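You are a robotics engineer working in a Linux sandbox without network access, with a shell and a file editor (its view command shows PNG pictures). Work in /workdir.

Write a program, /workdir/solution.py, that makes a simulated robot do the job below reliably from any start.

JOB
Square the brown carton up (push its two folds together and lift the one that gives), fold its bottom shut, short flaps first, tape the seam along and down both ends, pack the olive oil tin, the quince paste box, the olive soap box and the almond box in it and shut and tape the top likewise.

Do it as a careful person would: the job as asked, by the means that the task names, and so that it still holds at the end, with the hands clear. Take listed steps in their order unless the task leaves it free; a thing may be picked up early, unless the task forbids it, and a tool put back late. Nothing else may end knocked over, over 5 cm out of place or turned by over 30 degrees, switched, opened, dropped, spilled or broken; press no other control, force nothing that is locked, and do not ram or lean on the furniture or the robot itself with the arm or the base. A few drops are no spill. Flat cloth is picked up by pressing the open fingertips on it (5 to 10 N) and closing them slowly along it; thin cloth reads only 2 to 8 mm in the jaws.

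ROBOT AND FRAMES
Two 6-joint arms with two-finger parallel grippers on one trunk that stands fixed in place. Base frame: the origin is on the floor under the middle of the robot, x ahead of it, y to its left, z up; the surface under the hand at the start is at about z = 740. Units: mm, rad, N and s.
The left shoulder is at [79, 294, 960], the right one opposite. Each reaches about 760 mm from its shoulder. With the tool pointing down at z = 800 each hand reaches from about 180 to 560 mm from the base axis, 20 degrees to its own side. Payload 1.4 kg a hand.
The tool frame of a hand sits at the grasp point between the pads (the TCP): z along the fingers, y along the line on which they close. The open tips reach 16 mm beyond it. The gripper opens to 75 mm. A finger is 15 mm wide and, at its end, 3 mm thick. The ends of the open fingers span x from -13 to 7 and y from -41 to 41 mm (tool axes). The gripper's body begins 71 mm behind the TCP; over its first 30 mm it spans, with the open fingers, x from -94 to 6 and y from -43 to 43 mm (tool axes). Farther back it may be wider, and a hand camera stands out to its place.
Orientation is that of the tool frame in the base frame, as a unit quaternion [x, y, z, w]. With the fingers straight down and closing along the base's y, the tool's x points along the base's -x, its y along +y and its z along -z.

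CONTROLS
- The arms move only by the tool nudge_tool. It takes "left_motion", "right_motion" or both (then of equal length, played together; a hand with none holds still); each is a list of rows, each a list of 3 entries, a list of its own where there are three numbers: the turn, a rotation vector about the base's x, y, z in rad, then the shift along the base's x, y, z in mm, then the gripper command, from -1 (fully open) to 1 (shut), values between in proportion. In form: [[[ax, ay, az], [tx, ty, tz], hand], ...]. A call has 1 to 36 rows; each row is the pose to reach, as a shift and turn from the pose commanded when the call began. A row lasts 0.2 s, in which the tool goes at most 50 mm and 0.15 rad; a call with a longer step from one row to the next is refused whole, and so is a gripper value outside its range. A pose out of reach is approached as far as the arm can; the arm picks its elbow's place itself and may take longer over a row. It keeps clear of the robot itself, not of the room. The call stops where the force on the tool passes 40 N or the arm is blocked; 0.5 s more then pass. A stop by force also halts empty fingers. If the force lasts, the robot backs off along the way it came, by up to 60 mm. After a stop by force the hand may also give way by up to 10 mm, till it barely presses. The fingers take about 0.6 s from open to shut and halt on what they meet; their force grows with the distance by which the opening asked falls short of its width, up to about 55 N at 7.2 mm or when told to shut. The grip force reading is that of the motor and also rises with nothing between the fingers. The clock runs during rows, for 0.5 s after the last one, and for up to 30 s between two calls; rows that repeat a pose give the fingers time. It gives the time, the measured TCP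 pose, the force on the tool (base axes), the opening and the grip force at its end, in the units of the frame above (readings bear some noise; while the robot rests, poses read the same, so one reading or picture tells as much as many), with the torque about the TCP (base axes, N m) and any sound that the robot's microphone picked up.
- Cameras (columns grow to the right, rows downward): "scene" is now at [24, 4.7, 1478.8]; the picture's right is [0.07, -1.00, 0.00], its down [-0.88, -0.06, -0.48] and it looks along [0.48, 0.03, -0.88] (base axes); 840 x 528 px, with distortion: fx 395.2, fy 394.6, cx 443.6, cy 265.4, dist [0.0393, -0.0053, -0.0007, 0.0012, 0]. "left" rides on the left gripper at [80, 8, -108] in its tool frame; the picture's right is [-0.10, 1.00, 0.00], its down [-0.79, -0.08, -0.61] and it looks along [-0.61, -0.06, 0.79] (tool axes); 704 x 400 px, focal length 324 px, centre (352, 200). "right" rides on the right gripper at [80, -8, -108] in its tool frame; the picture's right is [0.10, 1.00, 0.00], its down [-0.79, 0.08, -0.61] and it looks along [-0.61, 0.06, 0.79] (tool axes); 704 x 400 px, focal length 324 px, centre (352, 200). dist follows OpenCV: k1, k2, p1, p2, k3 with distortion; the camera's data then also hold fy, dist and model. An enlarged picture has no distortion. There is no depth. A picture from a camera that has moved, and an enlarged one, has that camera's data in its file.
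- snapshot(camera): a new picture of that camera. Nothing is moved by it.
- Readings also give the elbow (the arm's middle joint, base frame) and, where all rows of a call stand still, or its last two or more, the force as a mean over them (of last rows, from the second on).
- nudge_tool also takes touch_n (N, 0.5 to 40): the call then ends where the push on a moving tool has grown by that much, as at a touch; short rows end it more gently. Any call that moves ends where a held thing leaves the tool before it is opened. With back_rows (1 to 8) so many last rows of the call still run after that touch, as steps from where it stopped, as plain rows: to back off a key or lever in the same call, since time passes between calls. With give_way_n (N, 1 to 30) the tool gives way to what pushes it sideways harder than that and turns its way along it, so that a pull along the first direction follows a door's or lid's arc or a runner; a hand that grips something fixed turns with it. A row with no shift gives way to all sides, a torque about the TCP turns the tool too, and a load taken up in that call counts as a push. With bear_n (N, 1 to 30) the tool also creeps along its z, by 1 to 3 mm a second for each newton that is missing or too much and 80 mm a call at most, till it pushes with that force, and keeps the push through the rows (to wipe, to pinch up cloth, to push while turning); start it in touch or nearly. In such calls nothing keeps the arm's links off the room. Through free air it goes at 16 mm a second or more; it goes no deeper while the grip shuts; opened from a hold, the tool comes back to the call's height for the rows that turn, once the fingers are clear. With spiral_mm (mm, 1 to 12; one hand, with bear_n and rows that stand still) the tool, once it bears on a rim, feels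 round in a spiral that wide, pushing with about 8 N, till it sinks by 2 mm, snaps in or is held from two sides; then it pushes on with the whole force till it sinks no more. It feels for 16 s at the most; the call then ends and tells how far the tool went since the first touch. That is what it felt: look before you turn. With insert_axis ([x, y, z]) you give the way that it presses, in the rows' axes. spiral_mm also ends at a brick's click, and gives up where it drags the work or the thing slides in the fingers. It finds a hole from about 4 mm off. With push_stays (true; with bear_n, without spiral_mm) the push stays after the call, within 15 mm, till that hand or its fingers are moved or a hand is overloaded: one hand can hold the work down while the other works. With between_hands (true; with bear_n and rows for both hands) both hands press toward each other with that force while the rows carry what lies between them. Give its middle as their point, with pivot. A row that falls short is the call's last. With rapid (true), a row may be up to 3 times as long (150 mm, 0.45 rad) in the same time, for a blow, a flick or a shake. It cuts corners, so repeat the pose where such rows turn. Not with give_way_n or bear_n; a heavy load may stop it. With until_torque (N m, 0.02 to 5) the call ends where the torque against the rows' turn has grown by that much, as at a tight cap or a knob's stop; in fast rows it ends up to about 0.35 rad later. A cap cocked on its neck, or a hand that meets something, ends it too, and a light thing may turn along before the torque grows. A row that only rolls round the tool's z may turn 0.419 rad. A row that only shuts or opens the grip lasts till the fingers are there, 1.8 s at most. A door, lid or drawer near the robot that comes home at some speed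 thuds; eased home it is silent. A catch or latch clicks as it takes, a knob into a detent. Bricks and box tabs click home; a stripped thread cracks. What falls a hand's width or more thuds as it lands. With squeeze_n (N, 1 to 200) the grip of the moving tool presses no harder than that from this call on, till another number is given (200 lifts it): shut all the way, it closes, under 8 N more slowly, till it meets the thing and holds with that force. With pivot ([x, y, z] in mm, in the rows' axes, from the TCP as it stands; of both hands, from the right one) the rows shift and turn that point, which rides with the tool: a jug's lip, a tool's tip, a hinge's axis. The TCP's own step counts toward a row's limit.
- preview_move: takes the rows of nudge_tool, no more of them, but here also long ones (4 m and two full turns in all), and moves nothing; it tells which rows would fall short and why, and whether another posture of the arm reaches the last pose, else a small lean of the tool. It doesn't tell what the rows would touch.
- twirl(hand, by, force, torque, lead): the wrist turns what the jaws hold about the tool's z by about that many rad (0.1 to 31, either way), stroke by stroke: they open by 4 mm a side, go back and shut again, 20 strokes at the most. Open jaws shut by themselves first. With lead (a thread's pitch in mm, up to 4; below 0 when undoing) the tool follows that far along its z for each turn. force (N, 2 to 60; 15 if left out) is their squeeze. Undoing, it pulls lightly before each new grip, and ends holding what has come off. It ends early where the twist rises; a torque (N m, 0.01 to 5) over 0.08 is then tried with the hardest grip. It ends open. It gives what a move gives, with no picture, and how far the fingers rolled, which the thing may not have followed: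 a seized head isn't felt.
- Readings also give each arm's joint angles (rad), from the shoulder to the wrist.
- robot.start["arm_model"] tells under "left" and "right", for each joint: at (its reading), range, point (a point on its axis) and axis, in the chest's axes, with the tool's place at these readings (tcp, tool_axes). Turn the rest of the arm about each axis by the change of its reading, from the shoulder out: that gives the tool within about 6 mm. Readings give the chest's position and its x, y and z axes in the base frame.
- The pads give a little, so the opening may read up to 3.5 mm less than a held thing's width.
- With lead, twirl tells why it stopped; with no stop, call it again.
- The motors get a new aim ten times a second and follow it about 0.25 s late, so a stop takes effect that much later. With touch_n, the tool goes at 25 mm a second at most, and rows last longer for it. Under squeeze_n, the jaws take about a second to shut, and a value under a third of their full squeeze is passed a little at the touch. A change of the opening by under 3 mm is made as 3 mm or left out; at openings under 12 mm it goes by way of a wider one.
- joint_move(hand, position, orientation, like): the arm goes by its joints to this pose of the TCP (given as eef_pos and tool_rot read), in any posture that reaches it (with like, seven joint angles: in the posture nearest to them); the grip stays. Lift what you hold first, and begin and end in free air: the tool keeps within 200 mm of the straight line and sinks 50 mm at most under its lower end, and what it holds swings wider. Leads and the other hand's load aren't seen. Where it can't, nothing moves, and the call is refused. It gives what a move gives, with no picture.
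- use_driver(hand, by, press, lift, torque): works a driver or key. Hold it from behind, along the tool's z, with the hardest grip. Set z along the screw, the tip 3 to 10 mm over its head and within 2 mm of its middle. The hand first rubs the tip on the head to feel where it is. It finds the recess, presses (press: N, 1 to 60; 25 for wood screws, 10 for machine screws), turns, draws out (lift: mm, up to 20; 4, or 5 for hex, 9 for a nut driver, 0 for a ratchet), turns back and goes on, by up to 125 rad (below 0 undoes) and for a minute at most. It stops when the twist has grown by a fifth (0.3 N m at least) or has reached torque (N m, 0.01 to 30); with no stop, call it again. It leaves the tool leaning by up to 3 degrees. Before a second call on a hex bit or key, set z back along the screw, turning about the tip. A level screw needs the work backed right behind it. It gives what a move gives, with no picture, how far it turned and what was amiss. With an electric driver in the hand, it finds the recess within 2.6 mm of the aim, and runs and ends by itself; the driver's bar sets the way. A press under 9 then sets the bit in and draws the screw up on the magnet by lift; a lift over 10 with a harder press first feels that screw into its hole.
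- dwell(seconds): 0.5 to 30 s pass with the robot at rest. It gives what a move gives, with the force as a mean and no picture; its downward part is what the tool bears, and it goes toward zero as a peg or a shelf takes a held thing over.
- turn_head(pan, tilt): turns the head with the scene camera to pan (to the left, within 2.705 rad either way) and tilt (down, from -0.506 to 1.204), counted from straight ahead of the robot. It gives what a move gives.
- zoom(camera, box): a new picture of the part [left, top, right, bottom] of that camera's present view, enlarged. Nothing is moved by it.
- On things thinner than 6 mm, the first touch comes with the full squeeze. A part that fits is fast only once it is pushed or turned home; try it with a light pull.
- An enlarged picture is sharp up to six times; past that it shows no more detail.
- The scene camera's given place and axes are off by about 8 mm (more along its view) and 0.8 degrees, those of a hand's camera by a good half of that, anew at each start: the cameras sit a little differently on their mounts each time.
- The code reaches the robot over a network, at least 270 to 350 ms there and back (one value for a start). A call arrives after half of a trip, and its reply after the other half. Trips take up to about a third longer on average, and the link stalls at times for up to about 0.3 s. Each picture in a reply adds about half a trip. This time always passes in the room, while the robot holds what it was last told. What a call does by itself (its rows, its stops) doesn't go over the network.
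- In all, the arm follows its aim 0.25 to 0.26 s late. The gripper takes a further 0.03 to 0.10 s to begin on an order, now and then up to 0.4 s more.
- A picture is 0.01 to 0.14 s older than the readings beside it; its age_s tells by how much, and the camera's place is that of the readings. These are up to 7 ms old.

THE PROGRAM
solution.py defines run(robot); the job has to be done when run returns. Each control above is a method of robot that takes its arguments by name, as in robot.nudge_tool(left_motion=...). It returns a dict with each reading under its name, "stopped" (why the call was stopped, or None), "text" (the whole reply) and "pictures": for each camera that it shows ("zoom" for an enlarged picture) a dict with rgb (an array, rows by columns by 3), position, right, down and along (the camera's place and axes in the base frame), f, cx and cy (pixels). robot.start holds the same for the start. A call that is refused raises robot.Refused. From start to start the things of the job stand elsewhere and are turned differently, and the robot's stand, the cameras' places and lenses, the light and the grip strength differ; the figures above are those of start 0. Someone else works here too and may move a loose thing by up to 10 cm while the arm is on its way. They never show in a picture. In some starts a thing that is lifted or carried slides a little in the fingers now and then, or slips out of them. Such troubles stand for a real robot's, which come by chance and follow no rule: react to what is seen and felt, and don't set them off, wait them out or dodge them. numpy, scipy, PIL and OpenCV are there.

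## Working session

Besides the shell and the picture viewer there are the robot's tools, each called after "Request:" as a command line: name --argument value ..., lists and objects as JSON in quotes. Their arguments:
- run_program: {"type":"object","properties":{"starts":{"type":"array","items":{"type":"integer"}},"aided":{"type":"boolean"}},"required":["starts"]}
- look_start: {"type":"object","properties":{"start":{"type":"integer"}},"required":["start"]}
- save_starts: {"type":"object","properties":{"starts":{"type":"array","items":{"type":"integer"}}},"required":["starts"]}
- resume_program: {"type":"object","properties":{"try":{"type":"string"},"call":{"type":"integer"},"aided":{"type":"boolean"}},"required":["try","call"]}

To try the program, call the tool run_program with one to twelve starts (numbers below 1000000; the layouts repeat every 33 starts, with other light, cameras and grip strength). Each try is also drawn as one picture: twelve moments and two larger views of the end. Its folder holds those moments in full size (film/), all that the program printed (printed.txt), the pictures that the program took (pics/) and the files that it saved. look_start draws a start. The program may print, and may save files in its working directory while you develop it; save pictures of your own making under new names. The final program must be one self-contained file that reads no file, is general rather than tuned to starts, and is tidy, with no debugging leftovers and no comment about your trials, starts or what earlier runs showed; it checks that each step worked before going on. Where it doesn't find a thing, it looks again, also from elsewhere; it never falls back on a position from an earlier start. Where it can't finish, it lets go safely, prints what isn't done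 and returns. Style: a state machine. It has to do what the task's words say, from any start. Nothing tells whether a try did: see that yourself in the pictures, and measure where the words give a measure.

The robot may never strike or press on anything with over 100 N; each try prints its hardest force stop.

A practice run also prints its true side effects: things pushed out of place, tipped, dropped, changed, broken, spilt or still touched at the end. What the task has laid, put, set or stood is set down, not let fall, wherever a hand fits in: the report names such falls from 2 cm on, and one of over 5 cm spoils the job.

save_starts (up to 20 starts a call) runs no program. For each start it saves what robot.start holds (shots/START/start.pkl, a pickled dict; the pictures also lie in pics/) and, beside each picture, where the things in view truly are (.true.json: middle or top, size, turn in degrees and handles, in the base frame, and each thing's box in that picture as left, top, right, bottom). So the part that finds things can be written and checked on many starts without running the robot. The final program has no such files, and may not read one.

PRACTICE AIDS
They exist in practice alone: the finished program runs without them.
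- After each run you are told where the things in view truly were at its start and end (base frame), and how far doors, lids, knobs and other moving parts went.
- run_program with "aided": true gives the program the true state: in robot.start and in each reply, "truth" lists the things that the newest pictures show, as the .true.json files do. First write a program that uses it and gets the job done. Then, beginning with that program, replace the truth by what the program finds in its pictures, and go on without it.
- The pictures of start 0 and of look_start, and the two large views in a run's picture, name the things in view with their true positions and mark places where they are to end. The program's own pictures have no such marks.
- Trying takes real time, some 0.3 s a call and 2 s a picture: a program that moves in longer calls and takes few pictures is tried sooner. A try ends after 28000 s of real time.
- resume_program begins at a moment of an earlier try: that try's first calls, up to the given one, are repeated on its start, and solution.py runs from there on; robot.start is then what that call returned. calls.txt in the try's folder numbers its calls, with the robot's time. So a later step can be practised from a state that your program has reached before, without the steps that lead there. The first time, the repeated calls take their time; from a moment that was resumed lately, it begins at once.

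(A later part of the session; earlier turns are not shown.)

```bash
cd /workdir; ./sh 165_start86 3 520 262-268 165_start93:291-295; cp m.png m1.png; cat dev/h.py; cat dev/t_good.py | head -40
```

```text
import sys,json,glob,os,re,time,importlib
sys.path.insert(0,'/workdir')
import numpy as np, cv2
from PIL import Image
np.set_printoptions(suppress=True,precision=1,linewidth=170)
def src(*parts):
    g=sys._getframe(1).f_globals
    for p in parts: exec(compile(open(f'/workdir/src/{p}.py').read(),f'/workdir/src/{p}.py','exec'),g)
def load(path):
    p=json.load(open(path.replace('.png','.json'))); p['rgb']=np.array(Image.open(path).convert('RGB')); return p
def save(ims,cols=3,name='/workdir/m.png',w=None):
    if w: ims=[cv2.resize(i,(w,int(i.shape[0]*w/i.shape[1])),interpolation=cv2.INTER_AREA) for i in ims]
    ims=[np.dstack([i]*3) if i.ndim==2 else i for i in ims]
    H=max(i.shape[0] for i in ims);W=max(i.shape[1] for i in ims)
    M=np.zeros((H*((len(ims)+cols-1)//cols),W*cols,3),np.uint8)
    for k,i in enumerate(ims): M[k//cols*H:k//cols*H+i.shape[0],k%cols*W:k%cols*W+i.shape[1]]=i
    Image.fromarray(M).save(name)
def label(im,t,at=(3,12)):
    im=np.ascontiguousarray(im); cv2.putText(im,str(t),at,0,0.42,(0,0,0),3); cv2.putText(im,str(t),at,0,0.42,(255,255,0),1); return im
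def layout(i):
    o={}
    for f in sorted(glob.glob(f'/workdir/shots/{i%33}/pics/*.true.json')):
        for x in json.load(open(f))['things']: o[x['name']]=x
    return o
def shots(run):
    out=[]
    for d in sorted(glob.glob(f'/workdir/runs/{run}*')):
        if not os.path.exists(d+'/shots.jsonl'): continue
        S=[json.loads(l) for l in open(d+'/shots.jsonl')]; F=sorted(glob.glob(d+'/pics/*.png'),key=lambda f:int(os.path.basename(f).split('_')[0]))[-len(S):]
        for s,f in zip(S,F): s['file']=f; s['run']=os.path.basename(d); out.append(s)
    return out
from h import *
src('a_base','b_pic','c_find')
def views(runs,tags,step=1):
    for r in runs:
        for s in [s for s in shots(r) if s['tag'] in tags and s['white'] and ('zoom' in s['file'] or 'scene' in s['file'])][::step]:
            yield s,View(load(s['file']),np.array(s['mount']),np.array(s['white']))
if __name__=='__main__':
  if sys.argv[1]=='hue':
    seen=set()
    for s,v in views(['111','118'],('clear','pack')):
        t=s['truth'].get(TIN.name)
        if t and t['centre'][2]<762 and 'zoom' in s['file'] and s['run'] not in seen:
            p=Place(*t['centre'][:2],t['yaw']); m=v.mask([np.array([p.at(x,y,778) for x in(-45,45) for y in (-20,20)])])>0
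            if m.sum()<3000: continue
            seen.add(s['run']); k=m&(v.strength>np.quantile(v.strength[m],0.4)); tb=(v.table>0.5)
            print(s['run'],'top hue',np.quantile(v.hue[k],[.1,.5,.9]).round(),'str %.2f'%np.median(v.strength[k]),'own %.2f pale %.2f table %.2f'%(good_colour(v,TIN)[m].mean(),v.pale[m].mean(),v.table[m].mean()),'table hue',np.quantile(v.hue[tb],[.02,.5,.98]).round())
  else:
    R={}
    for s,v in views(['111','118'],('clear','pack'),2):
        T={g:Place(*t['centre'][:2],t['yaw']) for g in GOODS if (t:=s['truth'].get(g.name)) and t['centre'][2]<760.5}
        if s['poses']['left'][0][1]<480: continue
        for g,p in T.items():
            if not v.inside(v.project(placed(p,[g.solid()])[0]),5).all() or (s['tag']=='pack' and norm(p.xy-(425,15))<130): continue
            hid=v.mask([placed(q,[h.solid()])[0] for h,q in T.items() if h is not g],3*v.mm(p.at(0,0,740)))
            gr,q=find_good(v,g,hid,[p.xy+(6,-6)]); R.setdefault((g.name,'zoom' in s['file']),[]).append((gr,norm(q.xy-p.xy),abs(wrap(q.yaw-p.yaw,180))))
    for k,a in sorted(R.items()):
        a=np.array(a); print(k,len(a),'grade min/5%%/med %.2f %.2f %.2f'%(*np.quantile(a[:,0],[0,.05,.5]),),'err',np.quantile(a[:,1],[.5,.95,1]),'yaw',np.quantile(a[:,2],[.5,.95,1]))
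```

View /workdir/m1.png

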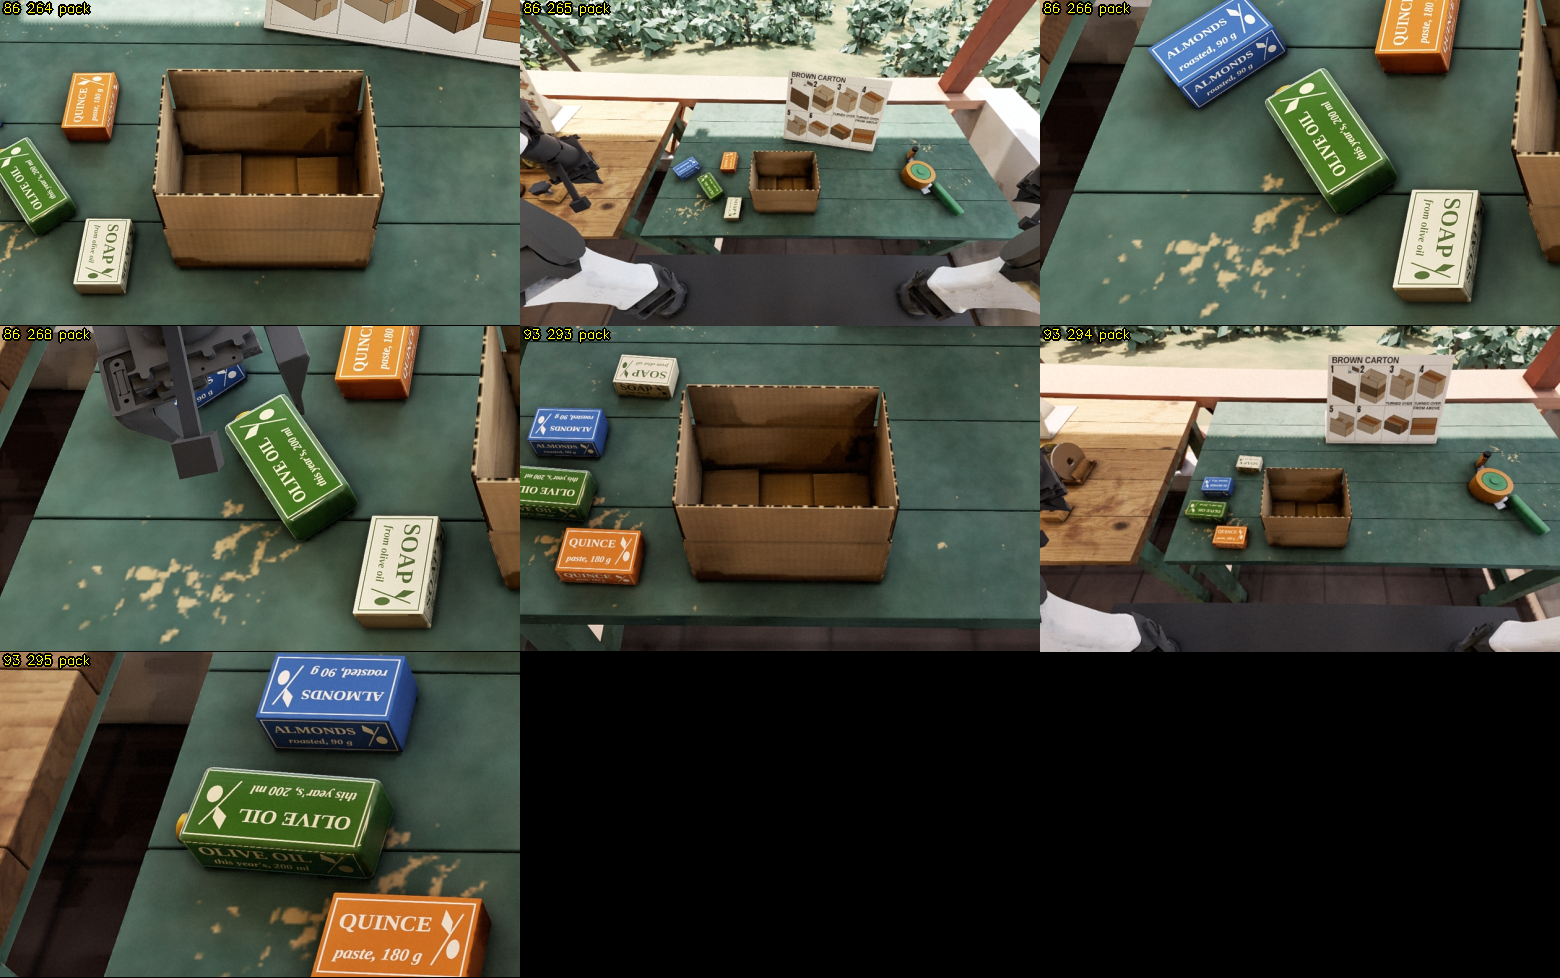

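```bash
cd /workdir; wc -l src/*.py; ls; ls runs | tail -30; cp -r src src_bak20
```

```text
   356 src/a_base.py
    60 src/b_pic.py
   362 src/c_find.py
    90 src/d_eyes.py
   163 src/e_plan.py
   800 src/f_moves.py
   469 src/g_job.py
    11 src/x_cal.py
   106 src/z_dev.py
  2417 total
__pycache__
cm
dev
dv
ft
lg
m.png
m1.png
m2.png
mk
mk.sh
montage.py
pics
pm
runs
sh
shots
solution.py
src
src_bak16
src_bak17
src_bak18
src_bak19
start0
tl
zc
zs
158_start70
159_start63
160_start63
161_start63
162_start74
162_start75
162_start76
162_start77
162_start78
162_start79
162_start80
162_start81
162_start82
162_start83
162_start84
162_start85
163_start81
164_start84
165_start66
165_start81
165_start84
165_start85
165_start86
165_start87
165_start88
165_start89
165_start90
165_start91
165_start92
165_start93
```

```bash
cd /workdir; cat src/g_job.py
```

```text
# ---------------------------------------------------------------------------------------------- the job

class End(NamedTuple):
    """An end of the carton while it is up, and how the carton is handled then."""
    name: str
    hinge: float
    short_limits: dict
    brace: float
    folding: Place
    taping: Place


BOTTOM = End('bottom', 916.5, {'left': 152, 'right': 152}, 8.5, Place(470, -80, 6), Place(430, -72, 53))
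TOP = End('top', 843.0, {'left': 152, 'right': 108}, 6.0, Place(474, -80, 4), Place(452, -72, 52))
TUMBLING = Place(460, -40, 10)
FLAPS_UP, SHORT_BENT = (0, 0, 0, 0), (0, 0, 30, 30)
SHORT_IN, FAR_IN, LONG_IN, TAPED = (0, 0, 90, 90), (0, 47, 90, 90), (47, 47, 90, 90), (90, 90, 90, 90)


class Job:
    """The state machine. Each state looks, checks what was done before, acts, and names the next state."""

    VISITS = {'clear': 20, 'fetch': 9, 'pack': 30, 'stow': 12, 'take_gun': 16, 'lay_gun': 10, 'turn_over': 8}

    def __init__(self, robot):
        self.arms, self.eyes = Arms(robot), Eyes(robot)
        self.gun = TapeGun(self.arms)
        self.corner = self.work = self.parking = self.gun_place = self.gun_home = self.carton = self.doubted = None
        self.card, self.goods, self.shape, self.tries = [], {}, [FLAT], {}
        self.end, self.flaps, self.opening, self.far, self.strips = BOTTOM, FLAPS_UP, 0.0, 780.0, 0
        self.whole = self.sealed = False
        self.packed = []

    def run(self):
        state, visits = 'survey', Counter()
        while state != 'done':
            visits[state, self.end.name] += 1
            if visits[state, self.end.name] > self.VISITS.get(state, 6):
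                return self.give_up(state)
            try:
                state = self.step(state)
            except Exception as trouble:  # Whatever went wrong, the hands let go and the state looks anew.
                print(f'{state}: {trouble}')
                self.let_go()
        print('Done.')

    def step(self, state):
        return getattr(self, state)()

    def give_up(self, state):
        with suppress(Trouble):
            self.put_gun_back()
        self.let_go()
        left = [f'taping the {end.name}' for end in (BOTTOM, TOP)[self.end is TOP:] if not (end is self.end and self.sealed)]
        left += [f'packing the {good.name}' for good in GOODS if good not in self.packed]
        print(f'Stopped in the state "{state}". Not done: {", ".join(left) or "putting the tape gun back"}.')

    # ---- moving about

    def height(self, points):
        """How high a hand must keep at these points on its way."""
        heights = np.full(len(points), TABLE + 65)
        if self.carton:
            corners, local = np.concatenate(self.shape), self.carton.local(points)
            over = np.all((local > corners.min(0) - 25) & (local < corners.max(0) + 25), axis=1, where=(True, True, False))
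            heights[over] = max(corners[:, 2].max() + 25, TABLE + 65)
        return heights

    def go(self, goals, **options):
        self.arms.travel(goals, self.height, **options)

    def rest(self):
        """Takes the hands out of the view. With the tape gun, the right one waits beyond the carton's right end."""
        poses = dict(REST)
        if self.gun.held():
            if self.gun.level():
                self.go({'right': self.gun.halfway()}, turn=29, hold=0)
            poses['right'] = self.gun.over(Top(self.end.taping, self.end.hinge), -185, 65, 86)
        goals = {hand: pose for hand, pose in poses.items() if norm(self.arms.told[hand].p - pose.p) > 1}
        if goals:
            self.go(goals, turn=29 if self.gun.held() else 41)
        for hand in goals:
            self.arms.anchor(hand)

    def let_go(self):
        """Takes the load off, opens the fingers and draws the hands back. The tape gun stays in the hand."""
        arms = self.arms
        slack = {hand: arms.pose(hand).opened(min(arms.gap(hand) + 25, OPEN)) for hand in SIDE}
        if self.gun.held():
            slack['right'] = slack['right'].opened(SHUT)
        with suppress(Trouble):
            arms.move(slack, hold=3, squeeze_n=200)
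            arms.move({hand: pose.moved(45 * Z - 30 * pose.R[:, 2]) for hand, pose in slack.items()}, speed=80)
        with suppress(Trouble):
            self.rest()

    def approach(self, goals, solids, **options):
        """Takes the hands to a thing that was just seen. Tells whether it is still there."""
        before = self.eyes.last
        self.go(goals, **options)
        corners = np.concatenate(solids)
        confirmed = np.shape(self.doubted) == corners.shape and np.abs(self.doubted - corners).max() < 6
        moved = self.eyes.again().bared(before, solids) > 6 and not confirmed
        self.doubted = corners if moved else None
        return not moved

    # ---- looking

    def solids(self, but=None):
        things = {good: placed(place, [good.solid()]) for good, place in self.goods.items()}
        things['card'] = self.card
        if self.carton:
            things['carton'] = placed(self.carton, self.shape)
        if self.gun_place:
            things['gun'] = self.gun.solids() if self.gun.held() else gun_solids(self.gun_place)
        return [solid for thing, solids in things.items() if thing != but for solid in solids]

    def hidden(self, view, but=None):
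        """Where in a view a thing can't be: on another one, or off the table. Its rim counts half for the goods."""
        near, left = self.corner
        if but in GOODS:
            zones = [block((near - out, left - 1350, TABLE), (830, left + out, TABLE + 5 * out)) for out in (0, 10)]
        else:
            zones = [block((near - 90, left - 1350, TABLE), (near + 600, left + 45, TABLE + 50))]
        table = np.mean([view.mask([zone]) for zone in zones], 0)
        return np.maximum(1 - table, view.mask(self.solids(but), 3 * view.mm(zones[0][0])))

    def search(self, name, finder, least, around=None):
        """Runs a finder on a close view round some solids, then on whole views with the head turned about."""
        views = [lambda: self.eyes.close_up(np.concatenate(around), 50)] if around else []
        for look in views + [lambda pan=pan: self.eyes.view(pan) for pan in (0.0, -0.45, 0.45)]:
            grade, *found = finder(look())
            if grade > least:
                return found
        raise Trouble(f'the {name} is not to be seen')

    def see_flat(self):
        self.carton, = self.search('flat carton', lambda view: find_flat(view, self.hidden(view, 'carton')), 0.7,
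                                   self.carton and placed(self.carton, [FLAT]))

    def see_gun(self):
        self.gun_place, = self.search('tape gun', lambda view: find_gun(view, self.hidden(view, 'gun')), 0.4,
                                      self.gun_place and gun_solids(self.gun_place))

    def spot_good(self, good, view):
        """Looks for a good where it was last, then everywhere, lying flat or on its edge."""
        hidden, found = self.hidden(view, good), []
        for seeds, shape in product(([self.goods[good].xy] if good in self.goods else [], None), (good, good.on_edge())):
            found.append(find_good(view, shape, hidden, seeds))
            if found[-1][0] > (0.62 if seeds else 0.75):
                break
        return max(found, key=lambda result: result[0])

    def see_good(self, good, view=None):
        grade, place = self.spot_good(good, view) if view else (0, None)
        if grade < 0.55:
            last = good in self.goods and placed(self.goods[good], [good.solid()])
            place, = self.search(good.name, lambda view: self.spot_good(good, view), 0.5, last)
        self.goods[good] = place

    def see_goods(self, goods):
        view = self.eyes.view()
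        for good in sorted(goods, key=(ALMOND, TIN, QUINCE, SOAP).index):
            self.see_good(good, view)

    def fit(self, view, shape, values=(), steps=()):
        starts = [(self.carton.x + x, self.carton.y + y, self.carton.yaw + yaw, *values)
                  for x in range(-100, 101, 50) for y in range(-100, 101, 50) for yaw in (-30, 0, 30)]
        return fit_carton(view, self.hidden(view, 'carton'), shape, starts, steps)

    def see_carton(self, shape, values=(), steps=()):
        """Finds the opened carton by the outline that shape(*values) gives it."""
        self.rest()
        self.carton, values = self.search('carton', lambda view: self.fit(view, shape, values, steps), 0.6,
                                          placed(self.carton, shape(*values)))
        self.shape = shape(*values)
        return values

    def see_standing(self):
        self.see_carton(lambda: standing(self.end.hinge, self.flaps))
        return Top(self.carton, self.end.hinge)

    def see_long_flaps(self):
        angle, = self.see_carton(lambda angle: standing(self.end.hinge, (angle, angle, 90, 90)), [70], [14])
        self.flaps = TAPED if angle > 72 else LONG_IN
        return Top(self.carton, self.end.hinge)

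    def on_its_side(self, otherwise):
        """Finds the carton, and tells whether its outline is that of one on its side or the other."""
        def finder(view):
            return max((*self.fit(view, lambda: shape)[:2], shape is ON_SIDE) for shape in (ON_SIDE, otherwise))

        self.rest()
        self.carton, lying = self.search('carton', finder, 0.6, placed(self.carton, ON_SIDE + otherwise))
        self.shape = ON_SIDE if lying else otherwise
        return lying

    def see_roller(self):
        roller, G = self.gun.felt()
        grade, place = find_roller(self.eyes.close_up(np.concatenate(self.gun.solids()), 60), roller, G)
        return place if grade > 0.6 else None

    # ---- steps that several states share

    def shift_good(self, shift):
        good, goal, carried = shift
        self.see_good(good)
        start = self.goods[good]
        if carried:
            if self.take_good(good):
                put_down(self.arms, good, goal)
                self.goods[good] = goal
        else:
            spot, gap = drag_spot(good, start)
            track = [start.toward(goal, share).at(*spot, TABLE + good.height) for share in np.linspace(0, 1, 7)]
            if self.approach({'left': drag_pose('left', track[0] + 70 * Z, gap)}, placed(start, [good.solid()])):
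                drag(self.arms, {'left': track}, 8, gap)
                self.goods[good] = goal

    def take_good(self, good):
        place = self.goods[good]
        there = self.approach({'left': grasp_pose(place, TABLE + good.height + 65).opened(OPEN)}, placed(place, [good.solid()]))
        if there:
            take(self.arms, good, place)
        return there

    def count_in(self, good):
        del self.goods[good]
        self.packed.append(good)

    def put_gun_back(self, for_good=True):
        """Lays the gun where it was. While it is still needed, it stays turned so that the hand gets at it well."""
        if self.gun.held():
            self.gun.unbend()
            berth = self.gun.berth(self.gun_home)
            if not self.gun.level():
                self.go({'right': self.gun.halfway()}, turn=29, hold=0)
            self.go({'right': self.gun.lying(berth, 80)}, turn=29)
            self.gun.lay(berth, (berth.yaw - self.gun_home.yaw) * for_good)

    def brought(self, goal, mm=16, degrees=7):
        """Tells whether the standing carton is at a place, and moves it there if it is not."""
        tries = self.tries.get(goal, 0)
        if self.carton.near(goal, mm + 3 * tries, degrees + tries):
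            return True
        self.tries[goal] = tries + 1
        if self.end is TOP and self.carton.near(goal, 35, 12):
            goal = self.carton.toward(goal, 1.6)
        body, top, clamp = placed(self.carton, self.shape[:1]), Top(self.carton, self.end.hinge), Clamp(self.arms, 0, 885, 8.5)
        if self.end is TOP and self.approach({'left': top.towing(self.flaps[1], 36, back=65)}, body):
            tow(self.arms, top, self.flaps[1], goal)
            self.carton = goal
        if self.end is BOTTOM and self.approach(clamp.hover(self.carton), body):
            clamp.slide(self.carton, goal)
            self.carton = goal
        return False

    # ---- the states

    def survey(self):
        self.rest()
        self.eyes.calibrate()
        view = self.eyes.view()
        self.corner = find_table(view)
        self.see_flat()
        self.card = find_card(view, view.mask(self.solids('card')))
        self.far = min([780] + [corners[:, 0].min() - 6 for corners in self.card])
        self.see_gun()
        self.see_goods(GOODS)
        gun_side = np.concatenate(gun_solids(self.gun_place))[:, 1].max()
        self.work = Place(min(508, self.far - 128), max(np.clip(self.corner[1] - 440, -105, -60), gun_side + 285), 0)
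        self.parking = Parking(self.corner, self.work, flat_patch(self.carton), [])
        return 'clear'

    def clear(self):
        """Puts the goods aside."""
        self.rest()
        self.see_goods(self.goods)
        shift = self.parking.next_shift(self.goods)
        if shift is None:
            return 'fetch'
        self.shift_good(shift)
        return 'clear'

    def fetch(self):
        """Slides the flat carton between the hands."""
        self.rest()
        self.see_flat()
        start, goal = self.carton, self.work.shifted(0, -75)
        if start.near(goal, 18, 6):
            return 'square'
        route = flat_route(start, goal, self.far, np.concatenate(gun_solids(self.gun_place))[:, 1].max() + 15)
        across = rot_z(-(start.yaw + route[-1].yaw) / 2)[:2, 1] * 95
        spots = {hand: across * side for hand, side in SIDE.items()}
        if left_reach(start.shifted(*spots['left'])) > 690:
            spots, route = {'right': (0, 0)}, [place._replace(yaw=start.yaw) for place in route[:5]]
        tracks = {hand: [place.at(*spot, TABLE + 10) for place in [start] + route] for hand, spot in spots.items()}
        if self.approach({hand: drag_pose(hand, track[0] + 70 * Z) for hand, track in tracks.items()}, placed(start, [FLAT])):
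            drag(self.arms, tracks, 7)
            self.carton = route[-1]
        return 'fetch'

    def square(self):
        wall = self.carton.shifted(0, 0 if self.opening else 75)
        squaring = Squaring(self.arms, wall, self.opening)
        if not self.approach(squaring.hover(), placed(self.carton, self.shape)):
            return 'stand' if self.opening else 'fetch'
        squaring.run()
        self.carton, self.shape = wall.shifted(0, 15), sleeve(80)
        return 'stand'

    def stand(self):
        self.opening, = self.see_carton(sleeve, [80], [8])
        if self.opening < 12:
            self.carton, self.shape, self.opening = self.carton.shifted(0, -75), [FLAT], 0.0
            return 'fetch'
        if self.opening < 75:
            return 'square'
        if self.approach({hand: end_flap_pose(hand, self.carton, self.opening, 55, 125) for hand in SIDE},
                         placed(self.carton, self.shape)):
            stand_up(self.arms, self.carton, self.opening, BOTTOM.folding)
            self.carton, self.shape = BOTTOM.folding, standing(BOTTOM.hinge, FLAPS_UP)
            return 'start_short'
        return 'stand'

    def start_short(self):
        top = self.see_standing()
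        if self.approach({hand: top.fork(hand, 0, off=20, up=40) for hand in SIDE}, placed(self.carton, self.shape[:1])):
            start_short(self.arms, top)
            self.flaps = SHORT_BENT
            return 'fold_short'
        return 'start_short'

    def fold_short(self):
        top = self.see_standing()
        if (self.end is BOTTOM or self.brought(self.end.folding)) and self.approach(
                {hand: short_fold(self.arms, top, hand).pose(0, off=30) for hand in SIDE}, placed(self.carton, self.shape[:1])):
            fold_short(self.arms, top, max(self.flaps[2] - 5, 0), self.end.short_limits)
            self.flaps = SHORT_IN
            return 'fold_long'
        return 'fold_short'

    def fold_long(self):
        if self.flaps == LONG_IN:
            return 'take_gun'
        top, far = self.see_standing(), self.flaps[1]
        if self.approach({'left': top.pinch(far, 50, back=65), 'right': top.prod(-62, 110 if far else 45)},
                         placed(self.carton, self.shape[:1])):
            fold_far(self.arms, top, far)
            self.flaps = FAR_IN
            fold_near(self.arms, top, self.end.brace)
            self.flaps = LONG_IN
            leave_flap(self.arms, top, 46, 30)
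            return 'take_gun'
        return 'fold_long'

    def take_gun(self):
        if self.gun.held():
            return 'lay_gun' if self.sealed else 'tape'
        self.see_standing()
        if self.sealed or (self.end is TOP and self.flaps == TAPED) or self.brought(self.end.taping, 20, 8):
            self.see_gun()
            if self.approach({'right': self.gun.over_handle(self.gun_place)}, gun_solids(self.gun_place)[:1]):
                self.gun_home = self.gun_home or self.gun_place
                self.gun.take(self.gun_place)
        return 'take_gun'

    def tape(self):
        self.rest()
        if not self.gun.held() or (roller := self.see_roller()) is None:
            return 'lay_gun'
        self.gun.correct(roller)
        eye = self.eyes.last.eye
        top = self.see_long_flaps()
        if not self.carton.near(self.end.taping, 45, 13):
            return 'lay_gun'
        if not self.approach({'left': top.astride(100, 0, gap=OPEN)}, placed(self.carton, self.shape[:1])):
            return 'tape'
        self.strips += 1
        self.whole = Taping(self.gun, top, eye, self.strips - 1).run()
        return 'check_tape'

    def check_tape(self):
        self.see_long_flaps()
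        holds = self.flaps == TAPED and tape_holds(self.eyes.last, self.carton, self.end.hinge)
        self.sealed = holds and (self.whole or self.strips >= 4)
        return 'lay_gun' if self.sealed else 'tape'

    def lay_gun(self):
        last = self.sealed and self.end is TOP
        self.put_gun_back(last)
        self.rest()
        self.see_gun()
        if not self.sealed:
            return 'take_gun'
        now, home = (place.shifted(*GUN_CENTRE) for place in (self.gun_place, self.gun_home))
        if last:
            return 'done' if now.near(home, 42, 26) else 'take_gun'
        return 'turn_over' if now.near(home, 70, 55) else 'take_gun'

    def turn_over(self):
        if self.on_its_side(standing(BOTTOM.hinge, TAPED)):
            return 'turn_upright'
        clamp, goal = Clamp(self.arms, -50, 860, 12), TUMBLING.shifted(-40, 0)
        if self.brought(TUMBLING, 30, 12) and self.approach(clamp.hover(self.carton), placed(self.carton, self.shape[:1])):
            clamp.tumble(self.carton, goal.shifted(47, 0), 950, 870)
            self.carton, self.shape = goal, ON_SIDE
        return 'turn_over'

    def turn_upright(self):
        clamp, goal, upright_shape = Clamp(self.arms, -35, 803, 11), Place(440, -10, 4), standing(TOP.hinge, FLAPS_UP)
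        if self.on_its_side(upright_shape):
            if self.approach(clamp.hover(self.carton), placed(self.carton, self.shape)):
                clamp.tumble(self.carton, goal.shifted(20, 0), 878, 830)
                self.carton, self.shape = goal, upright_shape
            return 'turn_upright'
        self.end, self.flaps, self.strips, self.sealed = TOP, FLAPS_UP, 0, False
        patch = Patch(*PACKING, HALF_WIDE, HALF_LONG + 5)
        self.parking = Parking(self.corner, None, patch, [patch])
        return 'pack'

    def pack(self):
        self.see_standing()
        if not self.goods:
            return 'fold_short'
        if self.brought(PACKING, 14, 6):
            self.see_goods(self.goods)
            if shift := self.parking.next_shift(self.goods):
                self.shift_good(shift)
            else:
                self.see_good(next_good(self.goods))
                if self.take_good(next_good(self.goods)):
                    return 'stow'
        return 'pack'

    def stow(self):
        good = next_good(self.goods)
        stowing = Stowing(self.arms, good, self.carton)
        try:
            stowing.bring_in()
            stowing.set_down()
        except Trouble as trouble:
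            print(f'stow: {trouble}')
            with suppress(Trouble):
                stowing.back_out()
                check_held(self.arms, good)
                put_down(self.arms, good, self.goods[good])
            self.let_go()
            return 'look_for_good'
        self.count_in(good)
        return 'pack'

    def look_for_good(self):
        """A good left the hand on its way. The carton's near row is out of sight: it is there unless it lies outside."""
        good = next_good(self.goods)
        self.see_standing()
        for pan in (0.0, 0.45):
            grade, place = self.spot_good(good, self.eyes.view(pan))
            if grade > 0.55 and self.parking.rim(good, place) > 0 and place.x < self.far - 25:
                self.goods[good] = place
                return 'pack'
        self.count_in(good)
        return 'pack'


def run(robot):
    Job(robot).run()
```

```bash
cd /workdir; cat src/c_find.py
```

```text
def chroma(rgb):
    rgb = rgb.astype(np.float32) + 10
    return np.log(rgb[..., [0, 2]] / rgb[..., 1:2])


def rise(value, low, high):
    return np.clip((value - low) / (high - low), 0, 1)


def disc(size):
    return cv2.getStructuringElement(cv2.MORPH_ELLIPSE, (int(size) | 1,) * 2)


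WHITE_FROM_TABLE = vec(0.28, 0.06)
BENCH = Grid(1000, 150, 700, -900, 4)


def white_point(picture):
    """The chroma of white in this light, taken from the green table."""
    top = picture.sample(Grid(750, 350, 300, -500, 4).level(TABLE))
    colours = chroma(top[(top.max(-1) < 230) & (top.max(-1) > 40)])
    return np.median(colours[colours[:, 0] < -0.1], 0) + WHITE_FROM_TABLE


class View(Picture):
    """A picture that tells for each pixel, from 0 to 1, how well it fits the colours of the job."""

    def __init__(self, data, mount, white):
        super().__init__(data, mount)
        smooth = cv2.GaussianBlur(self.rgb, (0, 0), 0.8)
        red, blue = np.moveaxis(chroma(smooth) - white.astype(np.float32), -1, 0)
        self.hue, self.strength = np.degrees(np.arctan2(blue, red)) % 360, np.hypot(red, blue)
        self.value = smooth.max(-1).astype(np.float32)
        self.burnt = rise(smooth.min(-1).astype(np.float32), 225, 245)
        self.table = self.tinted(165, 214, 0.09) * (1 - rise(self.strength, 0.5, 0.6))
        self.warm = self.tinted(268, 350, 0.13)
        self.pale = (1 - rise(self.strength, 0.1, 0.16)) * rise(self.value, 110, 140) * (1 - self.table)

    def tinted(self, low, high, strength):
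        return (rise(self.hue, low - 5, low + 5) * rise(self.hue, high + 5, high - 5)
                * rise(self.strength, strength * 0.8, strength * 1.2) * rise(self.value, 15, 30))

    def mm(self, point):
        """Pixels to a millimetre at a point."""
        return self.focal[0] / ((point - self.eye) @ self.axes[:, 2])

    def cover(self, solids):
        """The window of the picture round some convex solids, and which of its pixels they cover."""
        outlines = [cv2.convexHull(np.round(self.project(points) * 8).astype(np.int32)) for points in solids]
        corners = np.concatenate(outlines)[:, 0] // 8
        size = np.array(self.rgb.shape[1::-1])
        low = np.clip(corners.min(0), 0, size - 1)
        high = np.clip(corners.max(0) + 2, low + 1, size)
        mask = np.zeros((high - low)[::-1], np.uint8)
        for outline in outlines:
            cv2.fillConvexPoly(mask, outline - (low * 8).astype(np.int32), 1, shift=3)
        return np.s_[low[1]:high[1], low[0]:high[0]], mask

    def mask(self, solids, grow=0):
        full = np.zeros(self.rgb.shape[:2], np.uint8)
        if len(solids):
            window, mask = self.cover(solids)
            full[window] = mask
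        return cv2.dilate(full, disc(2 * grow + 1)).astype(np.float32)

    def total(self, weights, solids):
        window, mask = self.cover(solids)
        return cv2.mean(weights[window], mask)[0] * cv2.countNonZero(mask)

    def share(self, weights, solids):
        window, mask = self.cover(solids)
        return cv2.mean(weights[window], mask)[0]

    def bared(self, before, solids):
        """The width of a band across the solids in which the table shows now, and did not before."""
        inner = self.mask(solids)
        change = np.abs(cv2.blur(self.rgb.astype(np.float32) - before.rgb, (5, 5))).max(-1)
        area = np.sum(inner * self.table * (1 - before.tinted(160, 214, 0.05)) * rise(change, 8, 16))
        return area / np.sqrt(max(inner.sum(), 1)) / self.mm(solids[0][0])

    def around(self, weights, solids, width):
        """The mean weight in a band of some millimetres round the solids."""
        pixels = self.mm(solids[0][0])
        band = self.mask(solids, (width + 3) * pixels) - self.mask(solids, 3 * pixels)
        return float(np.sum(band * weights) / max(band.sum(), 1))


def climb(score, start, steps, rounds):
    """A local maximum of score, by steps along each parameter that are halved from round to round."""
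    best, steps = np.array(start, float), np.array(steps, float)
    top = score(best)
    for _ in range(rounds):
        for _ in range(12):
            before = top
            for step in np.diag(steps)[steps > 0]:
                for trial in (best + step, best - step):
                    value = score(trial)
                    if value > top:
                        best, top = trial, value
                        break
            if top == before:
                break
        steps /= 2
    return top, best


def best_of(score, starts, steps, keep=4, rounds=5):
    """The best maximum that is reached from the most promising starts."""
    starts = sorted(starts, key=lambda start: -score(np.array(start, float)))[:keep]
    rough = max((climb(score, start, steps, 2) for start in starts), key=lambda result: result[0])
    return climb(score, rough[1], np.array(steps) / 2, rounds - 1)[1]


def peaks(view, weights, z, size, count):
    """The places, at a height, round which most weight lies within a size."""
    dense = cv2.GaussianBlur(view.sample(BENCH.level(z), weights), (0, 0), size / BENCH.step / 3)
    found = []
    for _ in range(count):
        _, top, _, pixel = cv2.minMaxLoc(dense)
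        if top > 0.05:
            found.append(BENCH.point(pixel))
            cv2.circle(dense, pixel, int(size / BENCH.step), 0, -1)
    return found


def block(low, high):
    return np.array([(x, y, z) for x in (low[0], high[0]) for y in (low[1], high[1]) for z in (low[2], high[2])], float)


def placed(place, solids):
    return [points @ place.R.T + vec(place.x, place.y, 0) for points in solids]


# ---------------------------------------------------------------------------------------------- table

def find_table(view):
    """The table's near left corner."""
    green = (view.sample(BENCH.level(TABLE), view.table) > 0.5).astype(np.uint8)
    green = cv2.morphologyEx(cv2.morphologyEx(green, cv2.MORPH_CLOSE, disc(3)), cv2.MORPH_OPEN, disc(9))
    labels, _ = ndimage.label(green)
    sizes = np.bincount(labels.ravel())[1:] * BENCH.step ** 2
    top = np.isin(labels, np.flatnonzero(sizes > 200 ** 2) + 1)
    if not top.any():
        raise Trouble('the table is not in sight')
    near = np.percentile(np.where(top, BENCH.xy[..., 0], np.inf).min(0)[top.any(0)], 45)
    left = np.median(np.where(top, BENCH.xy[..., 1], -np.inf).max(1)[top.any(1) & (BENCH.xy[:, 0, 0] > near)])
    return vec(near, left)


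def card_patch(left, right, low, high):
    """A part of the leaning card, counted from the middle of its foot."""
    return np.array([(0.83 * up, y, TABLE + up) for y in (left, right) for up in (low, high)])


CARD = card_patch(230, -230, -9, 243)
DRAWINGS = [card_patch(y + 37, y - 37, *row) for y in (-155, -51, 51, 155) for row in ((26, 66), (133, 177))]


def find_card(view, hidden):
    """The corners of the card with the drawings that stands behind the work, if there is one."""
    drawn = view.warm * (1 - hidden) - 0.6
    paper = 0.2 * view.pale - view.table - hidden

    def score(values):
        place = Place(*values)
        return 3 * view.total(drawn, placed(place, DRAWINGS)) + view.total(paper, placed(place, [CARD]))

    starts = [(x, y, 0) for x in range(600, 900, 30) for y in range(-450, 100, 35)]
    place = Place(*best_of(score, starts, (16, 16, 5), keep=8))
    return placed(place, [CARD]) if view.share(drawn, placed(place, DRAWINGS)) > 0 else []


# ---------------------------------------------------------------------------------------------- goods

class Good(NamedTuple):
    name: str
    length: float
    width: float
    height: float

    def solid(self):
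        return block((-self.length / 2, -self.width / 2, TABLE), (self.length / 2, self.width / 2, TABLE + self.height))

    def on_edge(self):
        return self._replace(width=self.height, height=self.width)


TIN = Good('olive oil tin', 114, 55, 38)
QUINCE = Good('quince paste box', 90, 56, 32)
SOAP = Good('olive soap box', 80, 52, 30)
ALMOND = Good('almond box', 88, 54, 38)
GOODS = (TIN, QUINCE, SOAP, ALMOND)


def good_colour(view, good):
    if good.name == ALMOND.name:
        return view.tinted(100, 160, 0.15)
    if good.name == TIN.name:
        return np.maximum(view.tinted(214, 270, 0.17), view.tinted(206, 270, 0.11) * rise(view.value, 150, 170))
    if good.name == QUINCE.name:
        return view.tinted(275, 355, 0.38)
    bright = np.maximum(view.pale, view.burnt)
    glare = cv2.morphologyEx(bright, cv2.MORPH_OPEN, disc(80 * view.mm(vec(500, 0, TABLE))))
    cream = view.tinted(245, 350, 0.08) * (1 - rise(view.strength, 0.36, 0.46))
    return np.maximum(bright * (1 - cv2.dilate(glare, disc(9))), cream)


def find_good(view, good, hidden, seeds=None):
    """Where a good lies on the table. Pixels in `hidden` belong to other things."""
    own = good_colour(view, good) * (1 - hidden)
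    weights = own - view.table * (1 - own) * (1 - hidden)

    def solids(values):
        return placed(Place(*values), [good.solid()])

    def fit(seed):
        values = best_of(lambda v: view.total(weights, solids(v)),
                         [(*seed, yaw) for yaw in range(0, 180, 15)], (10, 10, 12), keep=3)
        lettering = min(view.share(view.pale * (1 - own), solids(values)), 0.2)
        grade = view.share(weights, solids(values)) + lettering - view.around(own, solids(values), 12)
        return grade, Place(*values)

    if seeds is None:
        seeds = peaks(view, own, TABLE + good.height / 2, good.length, 5)
    return max(map(fit, seeds), default=(0, None), key=lambda result: result[0])


# ---------------------------------------------------------------------------------------------- tape gun

def drum(x, y, radius, half):
    return np.array([(x + radius * cos(a), y + radius * sin(a), z) for a in range(0, 360, 20) for z in (-half, half)])


# The gun's axes: the origin in the middle of its roller, x along the handle, y toward the roll's side.
ROLL, HUB, ROLLER = drum(106, 62, 54, 25), drum(106, 62, 37, 25), drum(0, 0, 13, 28)
HANDLE = block((166, 26, -16), (291, 50, 16))
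BAND_END = drum(0, 0, 13, 22)
BAND = np.concatenate([drum(0, 0, 13, 24), drum(100, 10, 1, 24), drum(61, 92, 1, 24)])
GUN_HEIGHT, GUN_CENTRE = 769.0, (141, -51)


def lying_gun(place):
    """The roller's place and the axes of a gun that lies on its side."""
    return vec(place.x, place.y, GUN_HEIGHT), place.R @ rot_x(180)


def gun_solids(place):
    roller, G = lying_gun(place)
    return [roller + points @ G.T for points in (ROLL, HANDLE, ROLLER)]


def find_gun(view, hidden):
    """The gun on the table: the place of its roller, turned along its handle."""
    orange = view.tinted(275, 355, 0.25) * (1 - hidden)
    green = view.tinted(185, 240, 0.34) * (1 - hidden)
    dark = rise(view.value, 90, 60) * (1 - view.table)
    plain = view.table * (1 - green)
    parts = ((orange - plain, ROLL), (2 * (green - orange), HUB[::2]), (green - plain, HANDLE), (dark - plain, ROLLER))

    def origin(values):
        return Place(*values).shifted(-106, 62)

    def solids(values, points):
        roller, G = lying_gun(origin(values))
        return [roller + points @ G.T]

    def fit(seed):
        values = best_of(lambda v: sum(view.total(weights, solids(v, points)) for weights, points in parts),
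                         [(*seed, yaw) for yaw in range(0, 360, 10)], (10, 10, 8), keep=3)
        return min(view.share(parts[0][0], solids(values, ROLL)) * 1.5, view.share(parts[2][0], solids(values, HANDLE))), origin(values)

    return max(map(fit, peaks(view, orange, GUN_HEIGHT, 110, 3)), default=(0, None), key=lambda result: result[0])


def find_roller(view, roller, G):
    """Where the roller of the held gun is, beginning from where it should be. The depth is taken as given."""
    orange, vivid = view.tinted(275, 355, 0.45), view.tinted(275, 355, 0.9)
    weights = orange - (1 - orange) * rise(view.value, 45, 70) - 0.2
    ray = unit(roller - view.eye)
    across = unit(np.cross(ray, Z))
    beyond = G.T @ unit(np.cross(ray, np.cross(ray, G @ (80, 50, 0)))) * 26
    parts = ((weights, ROLL), (2 * weights, BAND), (4 * vivid, BAND_END), (-4 * vivid, BAND_END + beyond))

    def origin(values):
        return roller + across * values[0] + np.cross(ray, across) * values[1]

    def solids(values, points):
        return [origin(values) + points @ (rot(ray, values[2]) @ G).T]

    starts = [(x, y, 0) for x in range(-60, 61, 10) for y in range(-60, 61, 10)]
    values = best_of(lambda v: sum(view.total(weights, solids(v, points)) for weights, points in parts), starts, (5, 5, 3))
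    return view.share(orange, solids(values, BAND)), origin(values)


# ---------------------------------------------------------------------------------------------- carton

# The carton's axes: y along its length. Its flaps are listed as near, far, left and right, and their angles
# count from upright (0) to shut (90).
HALF_LONG, HALF_WIDE, FLAP = 113.5, 78.0, 75.0
INWARD = (X, -X, -Y, Y)
FLAT = block((-126, -187, TABLE + 5), (126, 187, TABLE + 7))
SLITS = [block((x, 35, TABLE + 9), (x + 70, 39, TABLE + 9)) for x in (-123, 53)]
ON_SIDE = [block((-125, -HALF_LONG, TABLE), (53, HALF_LONG, TABLE + 2 * HALF_WIDE))]


def sleeve(opening):
    """The lying carton, opened up to an angle (90 is square)."""
    bottom = block((-125, -HALF_LONG, TABLE), (125, HALF_LONG, TABLE))[::2]
    return [np.concatenate([bottom, bottom + 2 * HALF_WIDE * (Z * sin(opening) - Y * cos(opening))])]


def flap(index, top, angle):
    """The corners of a flap: the two on its hinge, then the two on its free edge."""
    inward = INWARD[index]
    depth, half = (HALF_WIDE - 1, HALF_LONG - 3) if index < 2 else (HALF_LONG - 1, HALF_WIDE - 4)
    hinge, along = Z * top - inward * depth, np.cross(Z, inward) * half
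    edge = hinge + (Z * cos(angle) + inward * sin(angle)) * FLAP
    return np.array([hinge - along, hinge + along, edge + along, edge - along])


def standing(top, angles):
    return [block((-HALF_WIDE, -HALF_LONG, TABLE), (HALF_WIDE, HALF_LONG, top)),
            *(flap(index, top, angle) for index, angle in enumerate(angles))]


def fit_carton(view, hidden, shape, starts, steps=()):
    """Fits the outline of shape(*values) to the picture. Gives a grade, the place and the values."""
    own = view.warm * (1 - hidden)
    weights = own - view.table * (1 - hidden) - view.pale * (1 - view.burnt)

    def solids(values):
        return placed(Place(*values[:3]), shape(*values[3:]))

    values = best_of(lambda v: view.total(weights, solids(v)), starts, (12, 12, 6, *steps), rounds=6)
    spoilt = view.share(view.table, solids(values)) + view.around(own, solids(values), 15)
    seen = view.share(np.maximum(view.warm, view.burnt), solids(values))
    return seen - 2 * spoilt, Place(*values[:3]), values[3:]


def tape_holds(view, carton, hinge):
    """Whether the tape, which is of a stronger colour than the card, lies along the seam and well down the left end."""
    def strength(x, y, z):
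        return ndimage.map_coordinates(view.strength, view.project(carton.at(x, y, hinge + z)[None])[:, ::-1].T, order=1)[0]

    def excess(y, z):
        return min(strength(x, y, z) for x in (-6, 6)) - min(strength(x, y, z) for x in (-55, 55))

    return (all(excess(y, 4) > 0.07 for y in range(-104, 105, 13))
            and all(excess(HALF_LONG, z) > 0.18 for z in (-16, -24, -32)))


def find_flat(view, hidden):
    """The flat carton: its middle, turned so that y points to the fold of the upper short wall."""
    brown = view.warm * (1 - hidden) * (1 - rise(view.strength, 0.42, 0.55))
    starts = [(*seed, yaw) for seed in peaks(view, brown, TABLE, 300, 3) for yaw in range(0, 180, 10)]
    if not starts:
        return 0, None
    grade, place, _ = fit_carton(view, hidden, lambda: [FLAT], starts)
    place = min((place, place.shifted(0, 0, 180)), key=lambda p: view.share(view.value, placed(p, SLITS)))
    return grade, place._replace(yaw=wrap(place.yaw))
```

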